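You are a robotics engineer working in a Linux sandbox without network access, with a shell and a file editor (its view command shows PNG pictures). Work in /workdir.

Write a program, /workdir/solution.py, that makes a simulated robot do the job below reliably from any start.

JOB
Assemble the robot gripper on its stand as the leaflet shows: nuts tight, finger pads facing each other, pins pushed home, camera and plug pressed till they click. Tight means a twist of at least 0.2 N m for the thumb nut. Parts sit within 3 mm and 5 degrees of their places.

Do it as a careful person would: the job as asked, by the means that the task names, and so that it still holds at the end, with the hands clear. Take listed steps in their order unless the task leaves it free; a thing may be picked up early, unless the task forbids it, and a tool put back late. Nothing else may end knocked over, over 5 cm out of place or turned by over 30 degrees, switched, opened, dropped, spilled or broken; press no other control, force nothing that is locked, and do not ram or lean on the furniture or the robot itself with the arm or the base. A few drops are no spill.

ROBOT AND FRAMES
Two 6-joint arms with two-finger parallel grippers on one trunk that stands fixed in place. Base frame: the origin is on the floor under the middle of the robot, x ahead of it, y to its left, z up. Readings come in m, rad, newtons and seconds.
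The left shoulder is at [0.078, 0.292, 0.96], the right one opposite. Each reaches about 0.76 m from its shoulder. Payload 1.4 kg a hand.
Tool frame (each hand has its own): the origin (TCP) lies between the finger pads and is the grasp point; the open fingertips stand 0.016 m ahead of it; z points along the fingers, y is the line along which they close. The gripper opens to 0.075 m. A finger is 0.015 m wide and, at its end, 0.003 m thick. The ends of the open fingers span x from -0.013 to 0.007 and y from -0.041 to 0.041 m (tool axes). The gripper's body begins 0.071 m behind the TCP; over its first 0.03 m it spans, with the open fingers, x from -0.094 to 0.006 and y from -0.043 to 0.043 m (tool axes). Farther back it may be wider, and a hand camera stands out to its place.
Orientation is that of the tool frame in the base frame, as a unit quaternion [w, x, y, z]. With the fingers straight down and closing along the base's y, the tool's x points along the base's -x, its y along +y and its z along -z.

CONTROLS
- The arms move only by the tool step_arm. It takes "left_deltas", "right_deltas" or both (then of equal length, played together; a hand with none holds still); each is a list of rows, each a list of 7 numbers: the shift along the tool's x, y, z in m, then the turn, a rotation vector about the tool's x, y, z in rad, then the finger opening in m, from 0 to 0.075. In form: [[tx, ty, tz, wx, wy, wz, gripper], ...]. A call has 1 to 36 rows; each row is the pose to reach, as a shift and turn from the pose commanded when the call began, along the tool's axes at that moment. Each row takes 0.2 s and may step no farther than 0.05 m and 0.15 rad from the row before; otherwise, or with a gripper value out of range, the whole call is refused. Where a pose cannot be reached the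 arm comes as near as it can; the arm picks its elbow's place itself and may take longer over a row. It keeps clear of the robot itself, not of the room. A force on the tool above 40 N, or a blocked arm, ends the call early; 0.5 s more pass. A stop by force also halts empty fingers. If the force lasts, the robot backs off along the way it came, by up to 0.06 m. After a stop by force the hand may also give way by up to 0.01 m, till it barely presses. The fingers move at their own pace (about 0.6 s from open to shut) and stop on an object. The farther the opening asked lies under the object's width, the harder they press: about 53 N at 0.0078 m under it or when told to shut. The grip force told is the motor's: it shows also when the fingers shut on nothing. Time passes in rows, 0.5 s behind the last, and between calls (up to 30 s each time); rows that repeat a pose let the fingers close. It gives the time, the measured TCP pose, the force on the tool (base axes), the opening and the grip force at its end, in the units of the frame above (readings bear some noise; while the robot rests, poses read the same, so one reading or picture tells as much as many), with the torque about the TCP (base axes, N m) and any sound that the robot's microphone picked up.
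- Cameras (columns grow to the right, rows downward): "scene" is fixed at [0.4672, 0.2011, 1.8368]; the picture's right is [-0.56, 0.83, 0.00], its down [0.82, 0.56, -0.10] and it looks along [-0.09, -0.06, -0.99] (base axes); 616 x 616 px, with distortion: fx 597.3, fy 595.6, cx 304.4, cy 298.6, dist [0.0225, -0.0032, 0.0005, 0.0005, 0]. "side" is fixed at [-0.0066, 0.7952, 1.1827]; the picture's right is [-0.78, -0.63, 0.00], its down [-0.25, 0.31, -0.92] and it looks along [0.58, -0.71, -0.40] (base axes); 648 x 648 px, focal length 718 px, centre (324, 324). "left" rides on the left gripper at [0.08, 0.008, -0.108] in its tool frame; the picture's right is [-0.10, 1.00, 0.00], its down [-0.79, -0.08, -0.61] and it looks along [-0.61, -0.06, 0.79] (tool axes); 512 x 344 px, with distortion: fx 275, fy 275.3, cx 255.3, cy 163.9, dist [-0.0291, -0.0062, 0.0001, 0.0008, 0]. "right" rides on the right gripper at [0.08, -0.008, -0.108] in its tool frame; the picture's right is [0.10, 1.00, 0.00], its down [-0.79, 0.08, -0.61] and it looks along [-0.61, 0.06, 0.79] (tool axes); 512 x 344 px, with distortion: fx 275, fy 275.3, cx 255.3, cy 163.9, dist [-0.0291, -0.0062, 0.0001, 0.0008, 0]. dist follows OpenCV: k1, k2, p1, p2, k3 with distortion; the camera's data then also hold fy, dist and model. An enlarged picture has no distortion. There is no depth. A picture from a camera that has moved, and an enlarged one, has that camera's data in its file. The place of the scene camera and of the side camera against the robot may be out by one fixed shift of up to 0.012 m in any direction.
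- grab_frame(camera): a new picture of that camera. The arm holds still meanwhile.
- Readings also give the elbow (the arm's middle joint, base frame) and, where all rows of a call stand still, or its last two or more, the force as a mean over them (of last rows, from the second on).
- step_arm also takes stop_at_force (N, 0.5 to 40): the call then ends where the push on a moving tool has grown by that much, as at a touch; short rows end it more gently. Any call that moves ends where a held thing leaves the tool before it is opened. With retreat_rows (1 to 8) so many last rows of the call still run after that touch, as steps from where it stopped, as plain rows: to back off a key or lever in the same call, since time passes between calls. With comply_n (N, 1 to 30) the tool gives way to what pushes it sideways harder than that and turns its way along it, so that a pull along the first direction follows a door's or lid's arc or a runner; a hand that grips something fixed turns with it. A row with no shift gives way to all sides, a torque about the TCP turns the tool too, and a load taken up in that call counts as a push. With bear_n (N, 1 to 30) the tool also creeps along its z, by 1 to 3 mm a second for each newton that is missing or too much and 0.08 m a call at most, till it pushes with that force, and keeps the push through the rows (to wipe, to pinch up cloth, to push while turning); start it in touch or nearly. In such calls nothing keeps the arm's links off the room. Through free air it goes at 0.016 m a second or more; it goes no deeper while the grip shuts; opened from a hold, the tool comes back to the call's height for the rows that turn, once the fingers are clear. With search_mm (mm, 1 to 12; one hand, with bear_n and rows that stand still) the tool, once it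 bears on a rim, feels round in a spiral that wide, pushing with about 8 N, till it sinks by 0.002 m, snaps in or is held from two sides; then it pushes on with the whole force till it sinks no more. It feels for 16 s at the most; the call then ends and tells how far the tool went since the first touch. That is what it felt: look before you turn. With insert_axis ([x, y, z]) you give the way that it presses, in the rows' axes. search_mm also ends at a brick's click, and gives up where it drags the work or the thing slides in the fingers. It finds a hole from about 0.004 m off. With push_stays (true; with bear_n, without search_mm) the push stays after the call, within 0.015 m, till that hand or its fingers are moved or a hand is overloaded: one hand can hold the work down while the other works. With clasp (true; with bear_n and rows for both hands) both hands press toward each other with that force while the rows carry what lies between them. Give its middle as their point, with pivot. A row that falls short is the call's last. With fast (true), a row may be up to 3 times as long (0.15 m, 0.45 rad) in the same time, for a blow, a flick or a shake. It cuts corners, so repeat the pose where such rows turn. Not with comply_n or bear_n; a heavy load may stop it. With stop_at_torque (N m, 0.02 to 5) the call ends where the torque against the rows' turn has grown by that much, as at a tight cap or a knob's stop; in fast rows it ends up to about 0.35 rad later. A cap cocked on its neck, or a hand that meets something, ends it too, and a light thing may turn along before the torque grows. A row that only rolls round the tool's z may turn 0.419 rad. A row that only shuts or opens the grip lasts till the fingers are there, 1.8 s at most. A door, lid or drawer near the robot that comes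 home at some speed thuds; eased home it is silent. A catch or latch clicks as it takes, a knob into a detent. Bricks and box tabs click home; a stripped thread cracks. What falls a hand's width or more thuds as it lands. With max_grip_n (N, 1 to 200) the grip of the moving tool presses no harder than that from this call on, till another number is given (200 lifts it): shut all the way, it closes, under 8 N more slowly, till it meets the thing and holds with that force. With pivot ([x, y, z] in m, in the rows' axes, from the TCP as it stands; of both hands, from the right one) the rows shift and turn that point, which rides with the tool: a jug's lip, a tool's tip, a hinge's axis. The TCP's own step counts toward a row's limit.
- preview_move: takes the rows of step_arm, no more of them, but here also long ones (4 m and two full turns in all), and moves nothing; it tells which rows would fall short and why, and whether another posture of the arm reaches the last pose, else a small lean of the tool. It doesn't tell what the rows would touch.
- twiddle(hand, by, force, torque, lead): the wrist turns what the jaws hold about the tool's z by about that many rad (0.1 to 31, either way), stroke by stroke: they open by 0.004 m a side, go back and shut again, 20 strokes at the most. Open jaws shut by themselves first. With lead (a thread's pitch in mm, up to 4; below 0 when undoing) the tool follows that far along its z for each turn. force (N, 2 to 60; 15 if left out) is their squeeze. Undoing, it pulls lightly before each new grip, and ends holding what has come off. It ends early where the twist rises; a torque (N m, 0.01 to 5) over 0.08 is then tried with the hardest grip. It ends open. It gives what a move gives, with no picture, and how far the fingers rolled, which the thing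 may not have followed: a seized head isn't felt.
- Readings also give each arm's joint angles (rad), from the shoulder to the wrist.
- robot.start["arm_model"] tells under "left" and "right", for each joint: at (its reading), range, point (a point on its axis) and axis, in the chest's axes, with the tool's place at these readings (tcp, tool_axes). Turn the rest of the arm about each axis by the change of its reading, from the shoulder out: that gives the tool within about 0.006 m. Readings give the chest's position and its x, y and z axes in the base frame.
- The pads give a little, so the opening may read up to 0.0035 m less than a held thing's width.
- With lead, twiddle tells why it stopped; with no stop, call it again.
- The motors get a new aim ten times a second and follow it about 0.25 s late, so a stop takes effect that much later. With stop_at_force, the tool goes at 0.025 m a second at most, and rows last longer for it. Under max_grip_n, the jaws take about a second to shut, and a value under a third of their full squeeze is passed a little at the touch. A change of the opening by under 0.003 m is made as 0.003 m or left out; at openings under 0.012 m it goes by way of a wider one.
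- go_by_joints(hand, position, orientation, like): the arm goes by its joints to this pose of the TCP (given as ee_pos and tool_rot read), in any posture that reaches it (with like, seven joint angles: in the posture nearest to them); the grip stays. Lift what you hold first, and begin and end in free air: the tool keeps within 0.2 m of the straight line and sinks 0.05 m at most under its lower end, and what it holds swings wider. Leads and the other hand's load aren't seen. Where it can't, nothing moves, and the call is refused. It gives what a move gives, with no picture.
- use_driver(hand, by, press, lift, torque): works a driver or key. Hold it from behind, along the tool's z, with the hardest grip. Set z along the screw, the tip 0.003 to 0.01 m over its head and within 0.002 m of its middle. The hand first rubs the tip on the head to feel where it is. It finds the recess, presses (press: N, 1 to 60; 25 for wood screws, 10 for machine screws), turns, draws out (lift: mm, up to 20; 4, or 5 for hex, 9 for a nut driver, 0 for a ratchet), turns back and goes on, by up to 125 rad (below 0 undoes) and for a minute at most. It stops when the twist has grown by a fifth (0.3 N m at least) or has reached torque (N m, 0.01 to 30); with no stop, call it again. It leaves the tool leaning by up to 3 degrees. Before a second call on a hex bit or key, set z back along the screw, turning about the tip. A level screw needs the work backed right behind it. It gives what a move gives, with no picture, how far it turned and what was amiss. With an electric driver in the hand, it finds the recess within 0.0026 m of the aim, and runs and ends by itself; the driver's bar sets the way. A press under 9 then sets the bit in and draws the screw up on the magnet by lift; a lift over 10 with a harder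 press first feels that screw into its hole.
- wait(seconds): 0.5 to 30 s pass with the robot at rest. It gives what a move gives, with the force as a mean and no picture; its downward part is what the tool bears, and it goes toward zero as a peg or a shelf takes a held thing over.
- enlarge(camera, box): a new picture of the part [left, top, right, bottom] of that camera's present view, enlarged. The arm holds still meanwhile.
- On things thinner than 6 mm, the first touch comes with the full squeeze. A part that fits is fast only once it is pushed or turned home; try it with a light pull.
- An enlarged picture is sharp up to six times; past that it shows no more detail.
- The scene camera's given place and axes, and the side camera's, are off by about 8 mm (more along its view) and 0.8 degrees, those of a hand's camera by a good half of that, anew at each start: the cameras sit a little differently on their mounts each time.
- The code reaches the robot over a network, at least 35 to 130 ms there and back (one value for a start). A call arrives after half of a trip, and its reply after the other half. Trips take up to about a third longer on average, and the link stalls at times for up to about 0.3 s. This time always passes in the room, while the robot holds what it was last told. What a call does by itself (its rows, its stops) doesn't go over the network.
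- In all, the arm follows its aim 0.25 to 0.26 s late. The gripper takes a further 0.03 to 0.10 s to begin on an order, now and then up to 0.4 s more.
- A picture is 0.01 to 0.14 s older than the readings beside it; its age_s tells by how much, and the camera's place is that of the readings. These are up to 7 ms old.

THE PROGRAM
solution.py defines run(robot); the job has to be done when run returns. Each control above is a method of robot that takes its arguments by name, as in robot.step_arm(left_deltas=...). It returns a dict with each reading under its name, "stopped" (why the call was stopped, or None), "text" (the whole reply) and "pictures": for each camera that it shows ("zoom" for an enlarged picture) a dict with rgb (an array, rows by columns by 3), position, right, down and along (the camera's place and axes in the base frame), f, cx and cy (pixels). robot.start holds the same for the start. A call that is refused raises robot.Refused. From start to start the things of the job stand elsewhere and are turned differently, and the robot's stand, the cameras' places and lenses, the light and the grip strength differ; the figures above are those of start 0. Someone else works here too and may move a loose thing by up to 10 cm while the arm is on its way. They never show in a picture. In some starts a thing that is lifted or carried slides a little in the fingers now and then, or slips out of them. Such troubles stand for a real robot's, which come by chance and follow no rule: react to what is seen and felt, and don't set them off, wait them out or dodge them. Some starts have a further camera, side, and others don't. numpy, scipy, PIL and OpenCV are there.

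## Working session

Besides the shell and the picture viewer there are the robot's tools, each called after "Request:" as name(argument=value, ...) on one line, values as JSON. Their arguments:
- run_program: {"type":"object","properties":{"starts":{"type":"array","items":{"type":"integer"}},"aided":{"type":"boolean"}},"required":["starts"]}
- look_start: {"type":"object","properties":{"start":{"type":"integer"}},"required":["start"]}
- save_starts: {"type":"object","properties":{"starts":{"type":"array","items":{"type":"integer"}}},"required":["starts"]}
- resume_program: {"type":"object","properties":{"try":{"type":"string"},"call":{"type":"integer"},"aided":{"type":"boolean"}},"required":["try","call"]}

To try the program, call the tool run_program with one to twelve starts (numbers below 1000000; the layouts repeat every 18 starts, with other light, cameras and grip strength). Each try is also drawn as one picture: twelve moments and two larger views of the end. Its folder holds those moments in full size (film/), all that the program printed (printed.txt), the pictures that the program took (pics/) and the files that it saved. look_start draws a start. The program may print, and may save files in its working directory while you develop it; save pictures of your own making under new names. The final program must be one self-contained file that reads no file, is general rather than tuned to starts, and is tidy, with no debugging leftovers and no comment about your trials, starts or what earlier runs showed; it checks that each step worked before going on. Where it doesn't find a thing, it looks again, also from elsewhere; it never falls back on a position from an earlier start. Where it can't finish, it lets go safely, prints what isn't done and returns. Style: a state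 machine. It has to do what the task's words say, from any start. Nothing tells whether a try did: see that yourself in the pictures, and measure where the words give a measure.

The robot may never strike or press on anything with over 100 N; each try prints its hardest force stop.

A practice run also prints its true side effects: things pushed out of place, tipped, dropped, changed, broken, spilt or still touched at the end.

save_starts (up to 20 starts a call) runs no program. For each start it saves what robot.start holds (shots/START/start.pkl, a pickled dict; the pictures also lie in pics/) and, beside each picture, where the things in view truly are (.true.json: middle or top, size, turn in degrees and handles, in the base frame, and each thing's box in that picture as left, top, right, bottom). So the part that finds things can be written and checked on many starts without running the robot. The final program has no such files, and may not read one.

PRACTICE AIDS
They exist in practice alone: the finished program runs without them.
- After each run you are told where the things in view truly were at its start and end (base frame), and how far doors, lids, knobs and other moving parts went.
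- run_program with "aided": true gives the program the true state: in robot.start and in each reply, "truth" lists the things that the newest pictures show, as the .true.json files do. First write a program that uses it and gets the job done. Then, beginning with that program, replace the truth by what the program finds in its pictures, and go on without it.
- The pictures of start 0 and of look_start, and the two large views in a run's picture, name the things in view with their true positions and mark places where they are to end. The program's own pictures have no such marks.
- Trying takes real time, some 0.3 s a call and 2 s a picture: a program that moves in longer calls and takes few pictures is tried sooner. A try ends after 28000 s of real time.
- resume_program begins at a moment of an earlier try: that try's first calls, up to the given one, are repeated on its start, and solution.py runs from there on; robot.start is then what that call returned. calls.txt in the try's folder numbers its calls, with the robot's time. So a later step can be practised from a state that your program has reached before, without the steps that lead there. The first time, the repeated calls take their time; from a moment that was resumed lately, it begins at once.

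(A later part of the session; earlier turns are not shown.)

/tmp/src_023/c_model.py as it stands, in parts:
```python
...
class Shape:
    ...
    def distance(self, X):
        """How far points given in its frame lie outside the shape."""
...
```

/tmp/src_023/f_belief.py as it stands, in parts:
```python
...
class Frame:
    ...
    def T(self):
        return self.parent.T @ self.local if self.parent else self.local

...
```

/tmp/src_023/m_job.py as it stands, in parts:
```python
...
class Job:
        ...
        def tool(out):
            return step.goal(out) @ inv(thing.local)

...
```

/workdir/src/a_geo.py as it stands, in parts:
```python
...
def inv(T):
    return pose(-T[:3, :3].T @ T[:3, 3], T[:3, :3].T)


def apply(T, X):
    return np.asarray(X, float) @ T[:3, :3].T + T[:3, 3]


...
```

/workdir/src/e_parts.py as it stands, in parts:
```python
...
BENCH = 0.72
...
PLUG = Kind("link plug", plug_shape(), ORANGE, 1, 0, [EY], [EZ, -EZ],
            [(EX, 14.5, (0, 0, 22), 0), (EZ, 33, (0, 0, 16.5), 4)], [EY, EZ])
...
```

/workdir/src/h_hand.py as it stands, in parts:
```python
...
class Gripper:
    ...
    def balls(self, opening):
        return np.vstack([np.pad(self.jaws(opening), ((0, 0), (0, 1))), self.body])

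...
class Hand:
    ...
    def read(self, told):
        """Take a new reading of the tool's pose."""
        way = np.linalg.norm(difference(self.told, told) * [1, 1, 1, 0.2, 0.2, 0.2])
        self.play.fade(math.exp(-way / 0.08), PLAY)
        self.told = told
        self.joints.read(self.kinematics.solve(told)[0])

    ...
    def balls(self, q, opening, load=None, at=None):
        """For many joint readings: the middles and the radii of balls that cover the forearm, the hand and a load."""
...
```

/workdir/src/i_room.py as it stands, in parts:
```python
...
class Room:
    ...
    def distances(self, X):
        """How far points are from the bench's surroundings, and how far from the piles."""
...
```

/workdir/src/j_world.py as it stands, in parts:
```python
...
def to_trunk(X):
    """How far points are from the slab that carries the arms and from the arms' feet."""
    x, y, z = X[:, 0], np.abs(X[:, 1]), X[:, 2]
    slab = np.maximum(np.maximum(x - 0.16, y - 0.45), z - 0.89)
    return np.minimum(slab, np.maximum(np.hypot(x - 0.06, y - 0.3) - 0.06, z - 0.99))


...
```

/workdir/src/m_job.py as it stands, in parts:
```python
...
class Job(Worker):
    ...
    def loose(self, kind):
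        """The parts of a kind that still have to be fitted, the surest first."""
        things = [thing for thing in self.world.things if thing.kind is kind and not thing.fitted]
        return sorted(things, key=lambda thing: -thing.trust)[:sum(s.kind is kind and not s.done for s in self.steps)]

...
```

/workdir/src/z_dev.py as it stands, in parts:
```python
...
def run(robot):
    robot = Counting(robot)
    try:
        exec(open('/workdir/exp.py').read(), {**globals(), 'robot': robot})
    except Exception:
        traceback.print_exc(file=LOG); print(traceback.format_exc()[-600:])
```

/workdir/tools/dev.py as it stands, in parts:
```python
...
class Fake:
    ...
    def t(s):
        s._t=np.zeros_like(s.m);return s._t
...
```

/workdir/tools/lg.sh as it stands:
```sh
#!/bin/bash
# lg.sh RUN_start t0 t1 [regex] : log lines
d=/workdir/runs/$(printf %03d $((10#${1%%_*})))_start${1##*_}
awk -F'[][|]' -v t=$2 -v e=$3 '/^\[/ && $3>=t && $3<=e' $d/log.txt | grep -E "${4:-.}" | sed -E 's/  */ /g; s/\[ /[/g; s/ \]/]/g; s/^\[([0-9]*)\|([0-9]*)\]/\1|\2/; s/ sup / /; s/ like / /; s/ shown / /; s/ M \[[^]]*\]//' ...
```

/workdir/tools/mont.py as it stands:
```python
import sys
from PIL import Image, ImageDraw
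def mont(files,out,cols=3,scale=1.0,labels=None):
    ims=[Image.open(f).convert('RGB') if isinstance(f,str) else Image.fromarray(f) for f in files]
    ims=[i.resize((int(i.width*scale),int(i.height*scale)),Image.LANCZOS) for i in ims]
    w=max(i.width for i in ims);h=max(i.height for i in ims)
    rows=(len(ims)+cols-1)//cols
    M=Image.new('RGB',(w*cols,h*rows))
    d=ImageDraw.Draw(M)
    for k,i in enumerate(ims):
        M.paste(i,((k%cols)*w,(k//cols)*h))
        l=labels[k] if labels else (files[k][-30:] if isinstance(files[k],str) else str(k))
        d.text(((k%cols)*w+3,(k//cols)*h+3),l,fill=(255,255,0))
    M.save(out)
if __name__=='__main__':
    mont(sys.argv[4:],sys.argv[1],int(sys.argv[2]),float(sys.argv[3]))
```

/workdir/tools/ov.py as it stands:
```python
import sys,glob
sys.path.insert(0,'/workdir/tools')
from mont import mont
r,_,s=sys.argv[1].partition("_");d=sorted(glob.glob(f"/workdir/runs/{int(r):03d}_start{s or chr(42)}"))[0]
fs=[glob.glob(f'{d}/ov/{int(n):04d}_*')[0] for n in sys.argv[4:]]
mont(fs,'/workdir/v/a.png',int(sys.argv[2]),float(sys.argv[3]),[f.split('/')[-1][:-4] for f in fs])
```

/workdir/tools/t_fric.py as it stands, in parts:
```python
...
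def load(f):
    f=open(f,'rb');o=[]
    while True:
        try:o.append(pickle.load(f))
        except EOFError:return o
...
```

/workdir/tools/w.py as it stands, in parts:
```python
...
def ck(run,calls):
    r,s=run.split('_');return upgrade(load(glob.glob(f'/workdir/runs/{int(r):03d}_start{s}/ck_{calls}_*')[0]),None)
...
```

View /workdir/v/a.png

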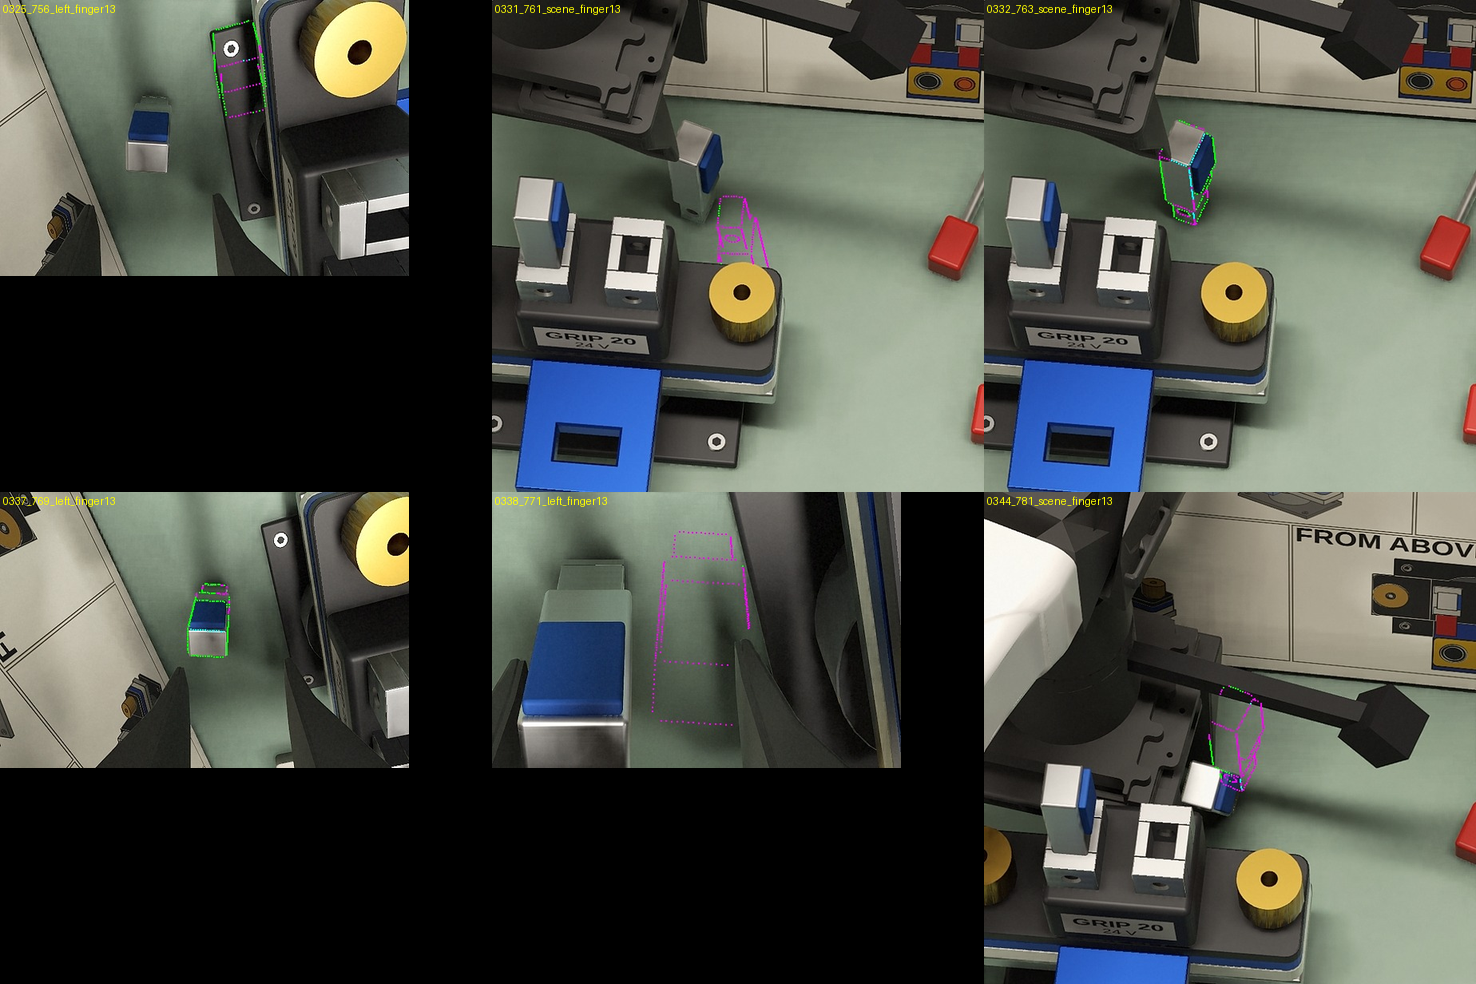

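```bash
cd /workdir; W=140 tools/lg.sh 38_63 2318 2364 'PLAN|MISHAP|STATE|mv|route|servo|exam|plug|down' | grep -v scene | tail -24; echo; W=140 tools/lg.sh 38_48 2923 2941 'PLAN|MISHAP|STATE|mv|route|servo|exam|plug' | grep -v scene | head -18
```

```text
1267|2354 mv r 4 [-1.7 -6.1 63.9 -5.9 2.4 -3. 54.5] F [0.1, -0.6, 0.9] o 54.1 0.1 
1268|2355 fit#580 right plug11 0.70 0.86 100 sur 6 z3.5 d [0.3 3.6 0.7 0.2 0.3 0.2] sd 2.2 5.4
1268|2355 servo [-0.2 0.5 -3.2 -0.1 -0.3 -0.5]
1269|2356 mv r 1 [-2.7 4.5 -7.8 -0.7 -1. -0.8 54.5] F [-2.3, 1.0, 1.3] o 54.1 0.2 
1270|2356 fit#581 right plug11 0.69 0.90 100 sur 3 z4.0 d [-0.8 0. -0. -1.2 0. 0.1] sd 1.0 5.2
1270|2356 servo [1.6 -1.9 0.7 0.3 -0.5 0.]
1271|2357 mv r 1 [3.3 -1.8 1.8 0.4 -0.8 -0.2 54.5] F [1.0, -0.9, -0.4] o 54.1 0.1 
1272|2357 fit#582 right plug11 0.73 0.85 100 sur 0 z4.1 d [-0.1 0.1 0.1 0. 0.1 -0.1] sd 0.9 5.1
1272|2357 servo [-0.3 -0.9 0.3 0.1 0.2 0.1]
1273|2358 mv r 3 [0.7 -3.7 23.3 0.5 0.7 0.4 54.5] F [-0.4, -3.1, 6.0] o 54.3 0.1 
1274|2359 fit#583 right plug11 0.69 0.83 99 sur 3 z3.9 d [0.1 0.1 0. -0. 0.1 0.1] sd 0.8 5.0
1274|2359 servo [-0.8 1.4 6.1 -0.2 -0.1 -0.3]
1275|2359 mv r 1 [-1.3 3.6 4.4 -0.4 -0.4 -0.4 54.5] F [-0.7, -6.4, 9.1] o 54.4 1.1 
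1276|2360 mv r 1 [-0.3 0.5 2.3 -0.1 -0.1 -0.2 54.5] F [-0.4, -9.0, 13.5] o 54.4 1.7 
1277|2360 mv r 1 [-0.3 -2.5 2.6 0.2 -0.3 -0.2 54.5] F [2.3, -10.1, 14.2] o 54.4 0.8 
1278|2361 mv r 1 [-0.3 0.2 2.1 -0.2 -0.2 -0.7 54.5] F [2.1, -11.0, 18.3] o 54.3 0.4 
1279|2361 fit#584 right plug11 0.68 0.83 98 sur 4 z3.9 d [-0.3 -0.4 -0.5 -0.1 0.1 0.] sd 0.7 5.0
1279|2361 servo [-0.3 1. 5.1 -0.6 -0.5 -1.2]
1280|2362 mv r 1 [1.6 -2.2 1.9 0.5 0. 0.1 54.5] F [3.7, -12.8, 18.6] o 54.4 0.8 
1281|2362 mv r 1 [1.4 -2.7 1.7 0.5 0.1 -0. 54.5] F [3.5, -15.0, 19.0] o 54.3 0.5 
1282|2363 mv r 1 [1.3 -2.7 1.6 0.5 0.1 -0.1 54.5] F [4.9, -14.2, 21.2] o 54.3 0.3 
1283|2364 mv r 1 [1. -2.2 1.7 0.5 0.1 -0.2 54.5] F [5.7, -18.2, 23.4] o 54.3 0.7 
1284|2364 fit#585 right plug11 0.32 0.83 98 sur 0 z3.9 d [-0.8 -0.1 -0.2 0.1 0.1 -0.1] sd 0.6 5.0
1284|2364 servo [-1.2 1.2 4.5 -0.5 -0.4 -1.2]

1715|2923 PLAN link plug right 5.5 True take [0.409 -0.29 -0.865] leave [0.835 -0.222 -0.503] [0.48 0.036 0.802]
1715|2923 STATE take
1716|2926 mv l 23 [180.8 352.1 -301.8 -27.4 12.9 -97.6 75.] F [0.9, -2.1, -3.4] o 74.9 0.0 
1717|2928 mv r 15 [228.4 -63.8 -37. -11.8 10.5 -107.6 31.] F [0.5, 1.3, 0.4] o 31.1 0.1 
1717|2928 route 3 0.9
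1718|2931 mv r 21 [-188.4 -36.3 232.8 33.8 18.7 -136.6 54.5] F [-1.1, -2.2, 2.6] o 54.9 0.1 
1721|2933 examine link plug 0.40 sur 2 0.50 [-0.9 -5.3 -1.6 2.2 2.3 -0.4]
1722|2934 fit#785 right plug11 0.63 0.85 105 sur 0 z2.1 d [1. 0.6 0.2 -0.1 -2.1 -0.1] sd 21.9 8.7
1723|2935 mv r 4 [-4.2 4. 62.5 0.8 2.7 1.4 54.5] F [0.7, 1.3, -1.7] o 54.9 0.1 
1724|2935 fit#786 right plug11 0.62 0.89 101 sur 5 z3.5 d [-0.7 3.3 0.9 -1.4 -0. -0.] sd 2.3 5.4
1724|2935 servo [1.3 -1.2 -4. -0.2 -1.6 -0.1]
1725|2936 mv r 1 [2.9 -4.6 -6. 0.5 -1.8 0.2 54.5] F [0.6, -0.6, -0.9] o 54.9 0.0 
1726|2936 fit#787 right plug11 0.58 0.88 100 sur 2 z3.9 d [-0.7 1.6 -0.1 -0.2 -0. 0.] sd 1.2 5.2
1726|2936 servo [0.7 -0.9 -0.3 -0.2 0.1 0.1]
1727|2937 mv r 3 [-1.5 4.2 25.1 -0.5 0.1 -0.2 54.5] F [0.2, 0.7, -0.5] o 54.9 0.0 STOP stopped in row 3 (right hand): the force on the tool 
1728|2938 MISHAP stopped in row 3 (right hand): the force on the tool passed its limit at 40 N (the readings are from after the stop); the c
1728|2938 STATE recover
1729|2939 mv r 6 [-0.6 -7.8 -51.6 0.2 -1. 0.3 54.5] F [1.8, 0.5, -2.3] o 54.9 0.0 stops so far: 1, the hardest at 40 N
```

```bash
cd /workdir; export OMP_NUM_THREADS=1; cat >> tools/w.py <<'EOF'
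def moves(run):
    r,s=run.split('_');f=open(f'/workdir/runs/{int(r):03d}_start{s}/moves.pkl','rb');L={}
    while True:
        try: m=pickle.load(f);L[m['call']]=m
        except EOFError: return L
def after(run,call):
    r,s=run.split('_');ns=sorted(int(f.split('ck_')[1].split('_')[0]) for f in glob.glob(f'/workdir/runs/{int(r):03d}_start{s}/ck_*'))
    return ck(run,min(n for n in ns if n>=call))
def near(run,call,job=None):
    job=job or after(run,call);w=job.world;m=moves(run)[call];h=w.hands[m['hand']=='right'];h.joints.read(m['q'])
    X,r=h.balls(m['q'][None],m['o'],at=h.tool.T[None]);X=X[0]
    print(run,call,'q',m['q'],'aim-q',((m['aims'][-1]-m['q'])*1e3).round());print(h.tool.T[:3])
    print([(t.kind.name,round(float((d:=t.shape.distance(apply(inv(t.T),X))-r).min())*1e3,1),int(d.argmin())) for t in w.things if (t.shape.distance(apply(inv(t.T),X))-r).min()<0.03],'top',round((X[:,2]-r).min()-BENCH,4),(X[:,2]-r).argmin(),[round(float((d-r).min()),3) for d in w.room.distances(X)],round((to_trunk(X)-r).min(),3))
    return job
EOF
cat > /tmp/a.py <<'EOF'
exec(open('/workdir/tools/w.py').read())
j=near('38_63',1278);print([(t.middle,t.T[2,:3]) for t in j.loose(PLUG)])
j=near('38_48',1728);print([(t.middle,t.T[2,:3]) for t in j.loose(PLUG)])
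EOF
python3 /tmp/a.py; python3 tools/ov.py 38_63 2 1 582 584;  cp v/a.png v/b.png; python3 tools/ov.py 38_48 2 1 786 787; python3 -c "
import cv2,numpy as np
a,b=cv2.imread('v/a.png'),cv2.imread('v/b.png');cv2.imwrite('v/a.png',np.vstack([b,a]))"
```

```text
38_63 1278 q [0.119 0.66  2.373 0.222 0.999 1.143] aim-q [  30.   47.   11. -101.    2.    8.]
[[-0.456  0.874 -0.169  0.272]
 [ 0.726  0.475  0.497 -0.154]
 [ 0.514  0.104 -0.851  0.738]]
[('link plug', 18.6, 10)] top 0.0005 265 [0.056, -0.002] 0.058
[(array([ 0.268, -0.14 ,  0.725]), array([ 0.123,  0.992, -0.009]))]
38_48 1728 q [ 0.72   0.625  2.421 -0.162  2.093 -1.892] aim-q [-13.  28. -17.  -9.  -2.  -6.]
[[ 0.705 -0.575  0.415  0.39 ]
 [-0.501 -0.818 -0.282 -0.207]
 [ 0.502 -0.009 -0.865  0.737]]
[('link plug', 19.1, 260)] top 0.0025 9 [0.215, 0.005] 0.042
[(array([ 0.404, -0.216,  0.725]), array([-0.011,  1.   , -0.012]))]
```

View /workdir/v/a.png

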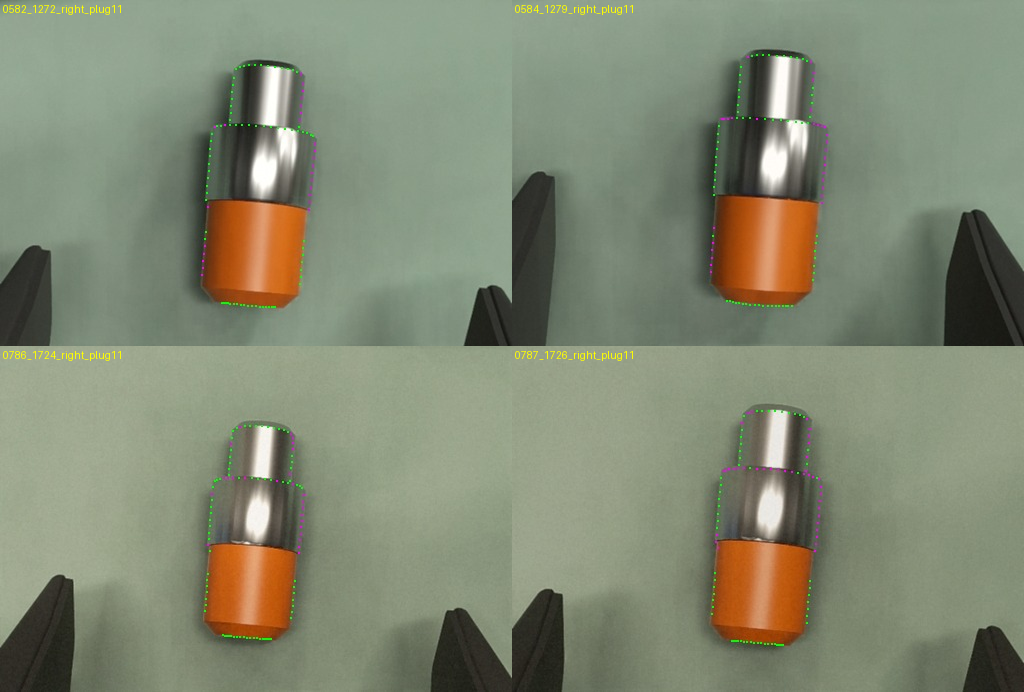

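```bash
cd /workdir && wc -l src/*.py && cat tools/build.sh && cat exp.py && ls runs | tail -15
```

```text
    77 src/a_geo.py
    79 src/b_kin.py
   182 src/c_model.py
   245 src/d_pic.py
   129 src/e_parts.py
   159 src/f_belief.py
   172 src/g_fit.py
   255 src/h_hand.py
   122 src/i_room.py
   284 src/j_world.py
   275 src/k_plan.py
    43 src/l_steps.py
   681 src/m_job.py
   110 src/z_dev.py
  2813 total
#!/bin/bash
cd /workdir
if [ "$1" = final ]; then cat src/[a-y]_*.py > solution.py; else cat src/[a-z]_*.py > solution.py; fi
python3 -m py_compile solution.py && wc -l solution.py
job=Job(robot)
DEV['until']=lambda j,s: j.mishaps>8 or DEV['calls']>2200 or time.time()-DEV['t0']>3600
job.work(job.find_stand)
save_state(job,'end')
036_start42
036_start43
036_start45
036_start52
037_start45
038_start44
038_start46
038_start47
038_start48
038_start49
038_start50
038_start51
038_start53
038_start63
038_start70
```

```bash
cd /workdir && cat src/m_job.py | head -520
```

```text
# ---------------------------------------------------------------- moving and looking

SEEN, SURE = 0.33, 0.15


class Worker:
    """The robot's skills."""

    def __init__(self, robot):
        self.robot, self.world, self.hand = robot, World(robot), None

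    def park(self, hand):
        corners = route(self.world, hand, folded(hand.q[0]))[0] if self.world.room else [hand.q, folded(hand.q[0])]
        hand.follow(hand.spaced(corners + [folded(-1.05)]))
        self.hand = None

    def travel(self, hand, q, opening=None):
        """Go to some joint readings by a clear way. Only one hand is over the bench at a time."""
        if self.hand is not hand:
            if self.hand:
                self.park(self.hand)
            self.hand = hand
            hand.follow(hand.spaced([hand.q, folded(q[0])]))
        corners, cost = route(self.world, hand, q, opening or 0)
        log('route', len(corners), f'{cost:.1f}')
        hand.follow(hand.spaced(corners), opening)

    def settle(self, hand, goal, near, slack=2.5 * MM):
        """Move on till the readings tell that the tool is at a pose; the joints' friction makes it fall short."""
        sag, misses = hand.sag, []
        while len(misses) < 4 and apart(hand.tool.T, goal) > near:
            hand.go(goal)
            misses.append(difference(goal, hand.tool.T)[:3])
        if len(misses) == 4 and np.linalg.norm(np.mean(misses[2:], 0)) > near + slack:
            hand.sag = sag
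            raise Mishap("something holds the hand back")

    def look(self, hand, *things):
        return [self.world.watch(self.world.eyes[hand], thing) for thing in things]

    def servo(self, hand, goal, things, near, slack=2.5 * MM):
        """Look and move in turns till the tool is at goal(), which follows what is learnt."""
        for _ in range(3):
            merits = self.look(hand, *things)
            log('servo', off(hand.tool.T, goal()))
            if apart(hand.tool.T, goal()) < near:
                break
            self.settle(hand, goal(), near, slack)
        return merits

    def view(self, target, distance, azimuth=None, hand=None):
        """Bring the camera of the handier hand to where it has a point in view, and return that hand."""
        options = [(*view_posture(self.world, other, target, distance, azimuth), other)
                   for other in ([hand] if hand else self.world.hands)]
        q, cost, hand = min(options, key=lambda option: option[1] + (option[2] is not self.hand))
        if cost > 20:
            return None
        self.travel(hand, q, OPEN)
        self.world.take_bearings(self.world.eyes[hand])
        return hand

    def look_round(self, hand):
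        """Learn all that a hand's camera shows from where it is."""
        world, eye = self.world, self.world.eyes[hand]
        self.look(hand, *world.things)
        world.room.see(world.picture(eye), eye.frame.T)
        world.things = [thing for thing in world.things if thing.trust > -0.25 or thing.fitted]

    def search(self, eye, groups, **how):
        """Look for the things that are still missing, and keep a spare guess of each kind."""
        world = self.world
        for kinds in groups:
            missing = {kind: kind.count - sum(thing.kind is kind and thing.trust > -0.05 for thing in world.things)
                       for kind in kinds}
            if max(missing.values()) > 0:
                for merit, kind, T in world.candidates(eye, kinds, 4 + 3 * sum(map(abs, missing.values())), **how):
                    if missing[kind] > 0 or missing[kind] == 0 and kind.count > 1 and merit > 0.38:
                        missing[kind] -= 1
                        world.add(eye, kind, T)

    def neighbours(self, thing, count=2):
        """Well-known things next to one; seeing them too tells more exactly where a camera is."""
        others = [other for other in self.world.things if other is not thing and (other.trust > SURE or other.fitted)]
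        return sorted(others, key=lambda other: np.linalg.norm(other.middle - thing.middle) - other.kind.radius)[:count]

    def widest(self, thing, width, T, back):
        """The opening that keeps the jaws clearest of a part and of all else as they go in or out at a pose."""
        openings, costs = np.minimum(width + np.array([5, 7, 11, 16, 22, 30, 40]) * MM, OPEN), []
        for opening in openings:
            X = np.vstack([apply(T @ pose(-EZ * s * back), GRIPPER.jaws(opening)) for s in (0, 0.3, 0.6)])
            hard, piles, top = self.world.clearance(X, 0.0, thing)
            own = thing.shape.distance(apply(inv(thing.T), X)).min()
            gaps = np.array([hard, piles + 5 * MM, 2 * top + 9 * MM, own, (opening - width) / 2])
            costs.append(np.exp(-gaps / (3 * MM)).sum())
        return openings[np.argmin(costs)]

    def farthest(self, hand, T, back, more, opening):
        """How far the empty hand can be drawn back from a pose: by `back`, and by up to `more` where there is room."""
        backs = back + np.linspace(0, more, 5)
        poses = np.array([T @ pose(-EZ * s) for s in backs])
        q, room = hand.reach(poses)
        clear = np.min(self.world.clearance(*hand.balls(q, opening, at=poses)), 0)
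        return backs[max(np.cumprod((room > 0.05) & (clear > min(0.01, clear[0] - MM))).sum() - 1, 0)]

    def grasp(self, hand, thing, grasp, width, skew=pose()):
        """From just behind a part: go in, shut the jaws, and tell whether they hold it as they should."""
        def goal(back=0.0):
            return thing.T @ skew @ grasp @ pose(-EZ * back)

        opening = hand.asked
        hand.go(goal(3 * MM), step=0.008)
        self.servo(hand, goal, [thing], 1.2 * MM, 4.5 * MM)
        hand.grip(0, push=0)
        if not -3.5 * MM < hand.opening - width < 2.5 * MM:
            hand.grip(opening, push=0)
            return False
        local = inv(nudge(grasp, -difference(inv(thing.T @ skew) @ hand.tool.T, grasp) * [1, 0, 1, 0, 1, 0]))
        thing.reset(hand.tool, local, in_jaws(local, 1.2))
        hand.held = thing
        return True

    def recheck(self, hand):
        """Look at the held part, which should sit in the jaws as believed. Returns how well it showed."""
        before = hand.held.local
        merit = self.world.examine(self.world.eyes[hand], hand.held)
        if apart(before, hand.held.local) > 4 * MM:
            raise Mishap(f"the {hand.held.kind.name} has shifted in the jaws")
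        return merit

    def let_go(self, hand, back):
        """Open the jaws and draw them back."""
        thing, hand.held = hand.held, None
        hand.grip(self.widest(thing, hand.opening + MM, hand.tool.T, back), push=0)
        thing.attach(None)
        hand.go(hand.tool.T @ pose(-EZ * back), step=0.008)


# ---------------------------------------------------------------- the job

class Job(Worker):
    """The state machine. Each state is a method that does one thing, checks it and returns the next state."""

    def __init__(self, robot):
        super().__init__(robot)
        self.steps, self.step, self.plan = leaflet(), None, None
        self.banned, self.sought, self.lost_at, self.taken_from = [], set(), None, None
        self.engaged, self.pushed, self.mishaps = False, 0, 0

    def loose(self, kind):
        """The parts of a kind that still have to be fitted, the surest first."""
        things = [thing for thing in self.world.things if thing.kind is kind and not thing.fitted]
        return sorted(things, key=lambda thing: -thing.trust)[:sum(s.kind is kind and not s.done for s in self.steps)]

    def lacking(self, kind):
        sure = [thing for thing in self.loose(kind) if thing.trust > SURE]
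        return len(sure) < sum(step.kind is kind and not step.done for step in self.steps)

    def fitted(self):
        return [step.thing for step in self.steps[::-1] if step.done]

    def lose(self, thing):
        self.lost_at = thing.middle * [1, 1, 0] + EZ * BENCH
        self.world.things.remove(thing)
        self.sought.discard(thing.kind)
        return self.choose

    # ---- finding the parts

    def find_stand(self):
        world = self.world
        for hand in world.hands:
            self.park(hand)
        for eye in (world.scene, *world.eyes.values()):
            if eye.hand:
                eye.hand.follow(eye.hand.spaced([eye.hand.q, folded(0.5)]))
            found = world.candidates(eye, [STAND], 9)
            if eye.hand:
                self.park(eye.hand)
            if found:
                T = found[0][2]
                T = STAND.resting(EZ, heading(T[:3, 0]) + math.pi * (T[0, 1] < 0), apply(T, STAND.middle))
                world.stand = self.steps[0].thing = Thing(world.belief, STAND, T)
                world.stand.fitted = True
                world.things.append(world.stand)
                world.watch(world.scene, world.stand)
                world.room = Room(T, world.picture(world.scene), world.scene.frame.T)
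                return self.survey
        return self.finish

    def survey(self):
        """See the bench from above and from three sides with each hand; this also tells how the arms err."""
        world, T = self.world, self.world.stand.T
        self.search(world.scene, LOOKALIKES)
        for hand in world.hands:
            for along, back, turn in ((0.05, -0.06, -5), (-0.05, -0.04, -65), (0.22, -0.06, 45)):
                target = apply(T, [-hand.side * along, back, 0.02])
                if self.view(target, 0.38, heading(T[:3, 1]) + hand.side * turn * DEG, hand):
                    world.watch_jaws(hand)
                    self.look_round(hand)
                    self.search(world.eyes[hand], LOOKALIKES)
        return self.choose

    def viewpoints(self):
        """Take up one view after another of where a part may be; yields the eye and how to search with it."""
        world, room, near = self.world, self.world.room, self.lost_at
        if near is not None:
            yield world.scene, dict(near=near)
            for azimuth in (None, 0.8, -0.8):
                if hand := self.view(near, 0.3, azimuth):
                    yield world.eyes[hand], dict(near=near)
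        spots = [apply(room.T, [u, -0.03, 0]) for u in np.arange(room.low[0] + 0.1, room.high[0], 0.2)]
        spots.sort(key=lambda spot: np.linalg.norm(spot - (world.stand.middle if near is None else near)))
        for turn in (0, 0.9, -0.9):
            if self.hand:
                self.park(self.hand)
            yield world.scene, {}
            for spot in spots:
                if hand := self.view(spot, 0.3, heading(room.T[:3, 1]) + turn):
                    yield world.eyes[hand], {}

    def find(self):
        """Search for the first kind of part that is lacking, and take a close look at each doubtful find."""
        world = self.world
        kind = next(step.kind for step in self.steps if self.lacking(step.kind) and step.kind not in self.sought)
        group = [kinds for kinds in LOOKALIKES if kind in kinds]
        views, inspected = self.viewpoints(), []
        while self.lacking(kind):
            doubtful = [thing for thing in self.loose(kind) if inspected.count(thing) < 2 and -0.12 < thing.trust <= SURE]
            if doubtful:
                thing = doubtful[0]
                azimuth = 0.6 - 1.2 * inspected.count(thing)
                inspected.append(thing)
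                if hand := self.view(thing.middle, 0.16 + thing.kind.radius, azimuth):
                    self.look(hand, *self.neighbours(thing))
                    world.examine(world.eyes[hand], thing)
            elif (view := next(views, None)) is not None:
                eye, how = view
                if eye.hand:
                    self.look_round(eye.hand)
                stack = next((step for step in self.steps[:4] if not step.done), self.steps[4]).seat[2, 3]
                for rise in (0, 0.011, stack) if eye.hand else (0,):
                    self.search(eye, group, thorough=True, rise=rise, **how)
            else:
                self.sought.add(kind)
                break
        self.lost_at = None
        return self.choose

    def look_in_seat(self):
        """A part that is missing may have slipped into its seat."""
        todo = [step for step in self.steps if not step.done]
        thing = Thing(self.world.belief, todo[0].kind, todo[0].goal())
        self.world.things.append(thing)
        for step in [step for step in todo if step.kind is thing.kind]:
            for step.out in (0.0, step.depth / 2):
                if self.gauge(step, thing) is not None and (plan := Plan(self.world, thing, step)).total < np.inf:
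                    self.plan = plan
                    return self.check
            step.out = step.depth
        self.world.things.remove(thing)
        return self.choose

    def check_bench(self):
        """Follow the parts that have been moved, as far as the scene camera shows them."""
        world = self.world
        for thing in [thing for thing in world.things if not thing.fitted and thing.trust > SURE]:
            trust, merit = thing.trust, world.watch(world.scene, thing)
            thing.trust = trust
            if merit is not None and merit < 0.25:
                found = world.candidates(world.scene, [thing.kind], 4, thing.middle, but=thing)
                if found and found[0][0] > 0.45:
                    world.lay(thing, found[0][2])
                    world.watch(world.scene, thing)
        for thing in world.things:
            if thing.trust > SURE and np.linalg.norm(thing.middle - thing.explained) > 0.005:
                thing.explained = thing.middle
                world.room.explain(thing.shape, thing.T)

    # ---- deciding

    def move_aside(self):
        """A plan to move a part that the growing assembly would hit or shut in, if there is one."""
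        todo = [step for step in self.steps if not step.done]
        for k, step in enumerate(todo[1:], 1):
            ghosts = [Ghost(before.kind, before.goal()) for before in todo[:k]]
            for thing in self.loose(step.kind):
                X = apply(thing.T, thing.shape.cloud)
                gap = min(ghost.shape.distance(apply(inv(ghost.T), X)).min() for ghost in ghosts)
                if gap < 0.08 and thing.trust > SURE and np.linalg.norm(thing.middle - thing.settled) > 0.01:
                    later = Plan(self.world, thing, step, (), ghosts).total if gap > 0.01 else np.inf
                    if later > 8 and (plan := Plan(self.world, thing, step, self.banned, ghosts, True)).total < later - 1:
                        return plan
                    thing.settled = thing.middle
        return None

    def make_way(self, things):
        """A plan to move a part that lies next to one of those that can't be taken, if there is one."""
        plans = [Plan(self.world, other, step, self.banned, aside=True) for step in self.steps if not step.done
                 for other in self.loose(step.kind) if other.trust > SURE and other not in things
                 and min(np.linalg.norm(other.middle - thing.middle) for thing in things) < 0.07 + other.kind.radius]
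        return min((plan for plan in plans if plan.total < np.inf), key=lambda plan: plan.total, default=None)

    def choose(self):
        todo = [step for step in self.steps if not step.done]
        if not todo:
            return self.finish
        self.check_bench()
        if any(self.lacking(step.kind) and step.kind not in self.sought for step in todo):
            return self.find
        things = [thing for thing in self.loose(todo[0].kind) if thing.trust > 0]
        todo[0].tries += 1
        if todo[0].tries > 14:
            return self.finish
        if not things:
            todo[0].tries += 5
            self.sought.discard(todo[0].kind)
            return self.look_in_seat
        self.plan = self.move_aside() or min((Plan(self.world, thing, step, self.banned) for thing in things
                                              for step in todo if step.kind is thing.kind), key=lambda plan: plan.total)
        if self.plan.total == np.inf:
            self.plan = self.make_way(things)
        if self.plan is None:
            if hand := self.view(things[0].middle, 0.25, todo[0].tries % 3 - 1.0):
                self.look_round(hand)
                self.world.examine(self.world.eyes[hand], things[0])
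            return self.choose
        log('PLAN', self.plan.thing.kind.name, self.plan.hand.name, f'{self.plan.total:.1f}', self.plan.final, 'take', (self.plan.thing.T @ self.plan.skew @ self.plan.grasp)[:3, 2], 'leave', (self.plan.end @ self.plan.grasp)[:3, 2], self.plan.end[:3, 3])
        return self.take

    # ---- handling a part

    def take(self):
        world, plan, hand, thing = self.world, self.plan, self.plan.hand, self.plan.thing
        eye, expected = world.eyes[hand], thing.T

        def behind(back):
            return thing.T @ plan.skew @ plan.grasp @ pose(-EZ * back)

        opening = self.widest(thing, plan.width, behind(0), plan.back)
        self.travel(hand, hand.readings_for(behind(self.farthest(hand, behind(0), plan.back, 0.05, opening))), opening)
        world.take_bearings(eye)
        world.watch_jaws(hand)
        self.look(hand, *self.neighbours(thing))
        merit = world.examine(eye, thing)
        if merit is not None and merit < SEEN:
            return self.lose(thing)
        if apart(expected, thing.T) > 0.01:
            return self.choose
        hand.go(behind(plan.back - 5 * MM))
        merit = self.servo(hand, lambda: behind(plan.back - 5 * MM), [thing], 2.5 * MM)[0]
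        if merit is not None and merit < 0.2:
            return self.back_off
        self.taken_from = thing.T @ plan.skew
        if not self.grasp(hand, thing, plan.grasp, plan.width, plan.skew):
            return self.back_off
        out = plan.places[0].out
        hand.go(shifted(out * [1, 1, 0.11], hand.tool.T), shifted(out, hand.tool.T), step=0.008)
        return self.carry

    def back_off(self):
        """Leave a part alone that could not be gripped, and avoid that grasp from now on."""
        plan, hand, thing = self.plan, self.plan.hand, self.plan.thing
        self.banned.append((hand, thing.T @ plan.skew @ plan.grasp))
        back = self.farthest(hand, hand.tool.T, 0.02, 0.05, hand.asked)
        hand.go(hand.tool.T @ pose(-EZ * back), step=0.01)
        thing.loosen(at_rest(thing.kind, thing.T, 2, 3))
        merit = self.world.examine(self.world.eyes[hand], thing)
        return self.lose(thing) if merit is not None and merit < SEEN else self.choose

    def carry(self):
        """See how the part sits in the jaws, and plan anew if that is not as planned."""
        plan, hand, thing = self.plan, self.plan.hand, self.plan.thing
        self.world.examine(self.world.eyes[hand], thing)
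        if apart(inv(thing.local), plan.grasp) > 5 * MM:
            plan = Plan(self.world, thing, plan.step, self.banned, plan.ghosts, plan.aside)
            if plan.total == np.inf:
                return self.put_back
            self.plan = plan
        return self.bring if plan.final else self.set_down

    def put_back(self):
        """Set the part down on a free place, or else where it was taken, and avoid this grasp from now on."""
        plan = self.plan
        self.banned.append((plan.hand, self.taken_from @ plan.grasp))
        self.plan = Plan(self.world, plan.thing, plan.step, self.banned, aside=True)
        if self.plan.total == np.inf:
            self.plan, plan.end = plan, self.taken_from
        return self.set_down

    def set_down(self):
        plan, hand, thing = self.plan, self.plan.hand, self.plan.thing

        def over(height):
            return shifted(EZ * height, plan.end) @ inv(thing.local)

        self.travel(hand, hand.readings_for(over(0.03)))
        self.recheck(hand)
        self.look(hand, *self.neighbours(thing))
        self.servo(hand, lambda: over(4 * MM), [thing], 1.5 * MM, 0.02)
        hand.go(over(0), step=0.002, push=hand.pushing(-2 * EZ, thing.middle))
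        log('down', off(plan.end, thing.T))
        T = shifted((thing.middle - apply(plan.end, thing.kind.middle)) * [1, 1, 0], plan.end)
        self.let_go(hand, plan.back)
        self.world.lay(thing, T)
        merit = self.world.examine(self.world.eyes[hand], thing)
        return self.lose(thing) if merit is not None and merit < SEEN else self.choose

    # ---- fitting a part

    def tool_for(self, out, aside=pose()):
        """The tool's pose that holds the part so far out of its seat."""
        return self.plan.step.goal(out) @ aside @ inv(self.plan.thing.local)

    def push(self, force):
        return self.plan.hand.pushing(-force * self.plan.step.goal()[:3, 2], self.plan.thing.T[:3, 3])

    def offset(self):
        return difference(self.plan.step.goal(), self.plan.thing.T)

    def clicked(self):
        return 0 < self.plan.step.clicks <= sum(hand.clicks for hand in self.world.hands)

    def bring(self):
        """Bring the part over its seat."""
        plan, step, hand, thing = self.plan, self.plan.step, self.plan.hand, self.plan.thing
        twin = min(thing.kind.twins(), key=lambda twin: apart(plan.end @ twin, step.goal()))
        thing.shift_by(twin)
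        plan.grasp, plan.end, self.taken_from = inv(twin) @ plan.grasp, step.goal(), self.taken_from @ twin
        self.travel(hand, hand.readings_for(self.tool_for(step.depth + 0.015)))
        merit = self.recheck(hand)
        if merit is not None and merit < 0.25:
            return self.put_back
        self.look(hand, *self.fitted())
        return self.enter

    def peck(self, spot):
        """Try the part on its seat, so far off the middle, and harder if it may be going in. Returns where it touched."""
        step, hand = self.plan.step, self.plan.hand
        aside, clear = pose([*spot, 0]), step.depth + 3 * MM
        hand.go(self.tool_for(clear, pose(self.offset()[:3] * [1, 1, 0])), self.tool_for(clear, aside), step=0.004)
        if np.linalg.norm(self.offset()[:2] - spot) > 0.8 * MM:
            hand.go(self.tool_for(clear, aside))
        hand.go(self.tool_for(step.depth - 2 * MM, aside), step=0.002, push=0)
        touch, self.pushed = self.offset()[:2], 3
        hand.go(self.tool_for(step.depth - 2 * MM, aside), push=self.push(self.pushed))
        log('at peck', spot / MM, touch / MM, off(step.goal(), self.plan.thing.T))
        if 2.2 * MM < step.depth - self.offset()[2] < 6 * MM and np.linalg.norm(self.offset()[:2] - spot) < 5 * MM:
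            self.bear(step.depth - 6 * MM, max(4, 0.4 * step.push), pose([*touch, 0]))
            log('at more', off(step.goal(), self.plan.thing.T))
        return touch

    def enter(self):
        """Start the part into its seat by pecks; each miss tells where the seat is not."""
        step, hand, thing = self.plan.step, self.plan.hand, self.plan.thing
        spots = np.moveaxis(np.mgrid[-24:25, -24:25], 0, -1) * 0.25 * MM
        for doubt in (1.3 * MM, 1.8 * MM, 2.5 * MM):
            hand.go(self.tool_for(step.depth + 4 * MM), step=0.008)
            self.recheck(hand)
            self.look(hand, *self.fitted())
            self.servo(hand, lambda: self.tool_for(step.depth + 3 * MM), [thing, step.host.thing], 1.5 * MM)
            chance = (1 + (spots ** 2).sum(-1) / (2 * doubt) ** 2) ** -3
            for _ in range(int(6 * doubt / MM)):
                spot = spots.reshape(-1, 2)[ndimage.gaussian_filter(chance, 4, mode="constant").argmax()]
                touch = self.peck(spot)
                if np.linalg.norm(self.offset()[:2] - spot) > (4 + 0.4 * self.pushed) * MM:
                    return self.withdraw
                if (self.pushed > 3 or self.offset()[2] <= step.depth - step.lead) and self.ease():
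                    return self.screw if step.kind is NUT else self.press
                chance *= 1 - 0.85 * np.exp(-(((spots - touch) ** 2).sum(-1) / (1.3 * MM) ** 2) ** 2)
            hand.go(self.tool_for(step.depth + 4 * MM, pose([*touch, 0])), step=0.004)
        return self.withdraw

    def withdraw(self):
        """Give up on this hold of the part; once it lies on the bench again it can be measured anew."""
        step, hand = self.plan.step, self.plan.hand
        hand.go(self.tool_for(step.depth + 0.015, pose(self.offset()[:3] * [1, 1, 0])), step=0.005)
        return self.put_back

    def bear(self, out, force, aside=pose()):
        """Change the push on the part, in rows too short to pass for a blocked arm, and no more than the wrist bears."""
        hand, begin = self.plan.hand, self.pushed
        force = min(force, WRIST / hand.lever(hand.q, self.plan.step.goal()))
        forces = np.linspace(begin, force, int(abs(force - begin) / (1.2 if force > begin else 4)) + 3)[1:]
        postures = np.array([hand.readings_for(self.tool_for(out, aside))] * len(forces))
        self.pushed = 0 if hand.follow(postures, push=[self.push(each) for each in forces])["stopped"] else force

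    def ease(self):
        """Take the push off again and tell whether the part is in its seat. If so, it shows where the seat is."""
        step, thing = self.plan.step, self.plan.thing
        self.bear(float(np.clip(self.offset()[2], 0, step.depth - step.lead - MM)), 0.7)
        log('at ease', off(step.goal(), thing.T))
        self.engaged = self.offset()[2] <= step.depth - step.lead
        if self.engaged:
            M = pose(self.offset()[:3] * [-1, -1, 0] @ step.seat[:3, :3].T) @ thing.seen_from(step.host.thing)[0]
            self.world.belief.learn(thing, step.host.thing, M, np.diag([1, 1, 0, 0, 0, 0]) / MM ** 2, np.zeros(6))
        return self.engaged

    def press(self):
        """Push the part home, harder and with a little rocking if it sticks."""
        step, hand, thing = self.plan.step, self.plan.hand, self.plan.thing
        self.pushed = 1
        hand.go(self.tool_for(0), step=0.004, push=self.push(self.pushed))
        log('at', off(step.goal(), thing.T))
        for share in (1, 1.15, 1.3):
            if share > 1:
                rocking = [turned(rot(EZ * k * math.pi / 3) @ EX * 1.5 * DEG, EZ * step.depth / 2) for k in range(12)]
                self.bear(0, 5)
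                hand.go(*[self.tool_for(0, aside) for aside in rocking], push=self.push(self.pushed))
            for force in np.linspace(self.pushed, share * step.push, 2 + step.push // 6)[1:]:
                self.bear(0, force)
                log('at', round(self.pushed), off(step.goal(), thing.T))
                weak = self.pushed < force
                if weak or self.clicked() or np.linalg.norm(hand.force) > 32:
                    break
            if not self.ease():
                return self.withdraw
            if self.clicked() or (weak if step.clicks else self.offset()[2] < 2 * MM):
                break
```

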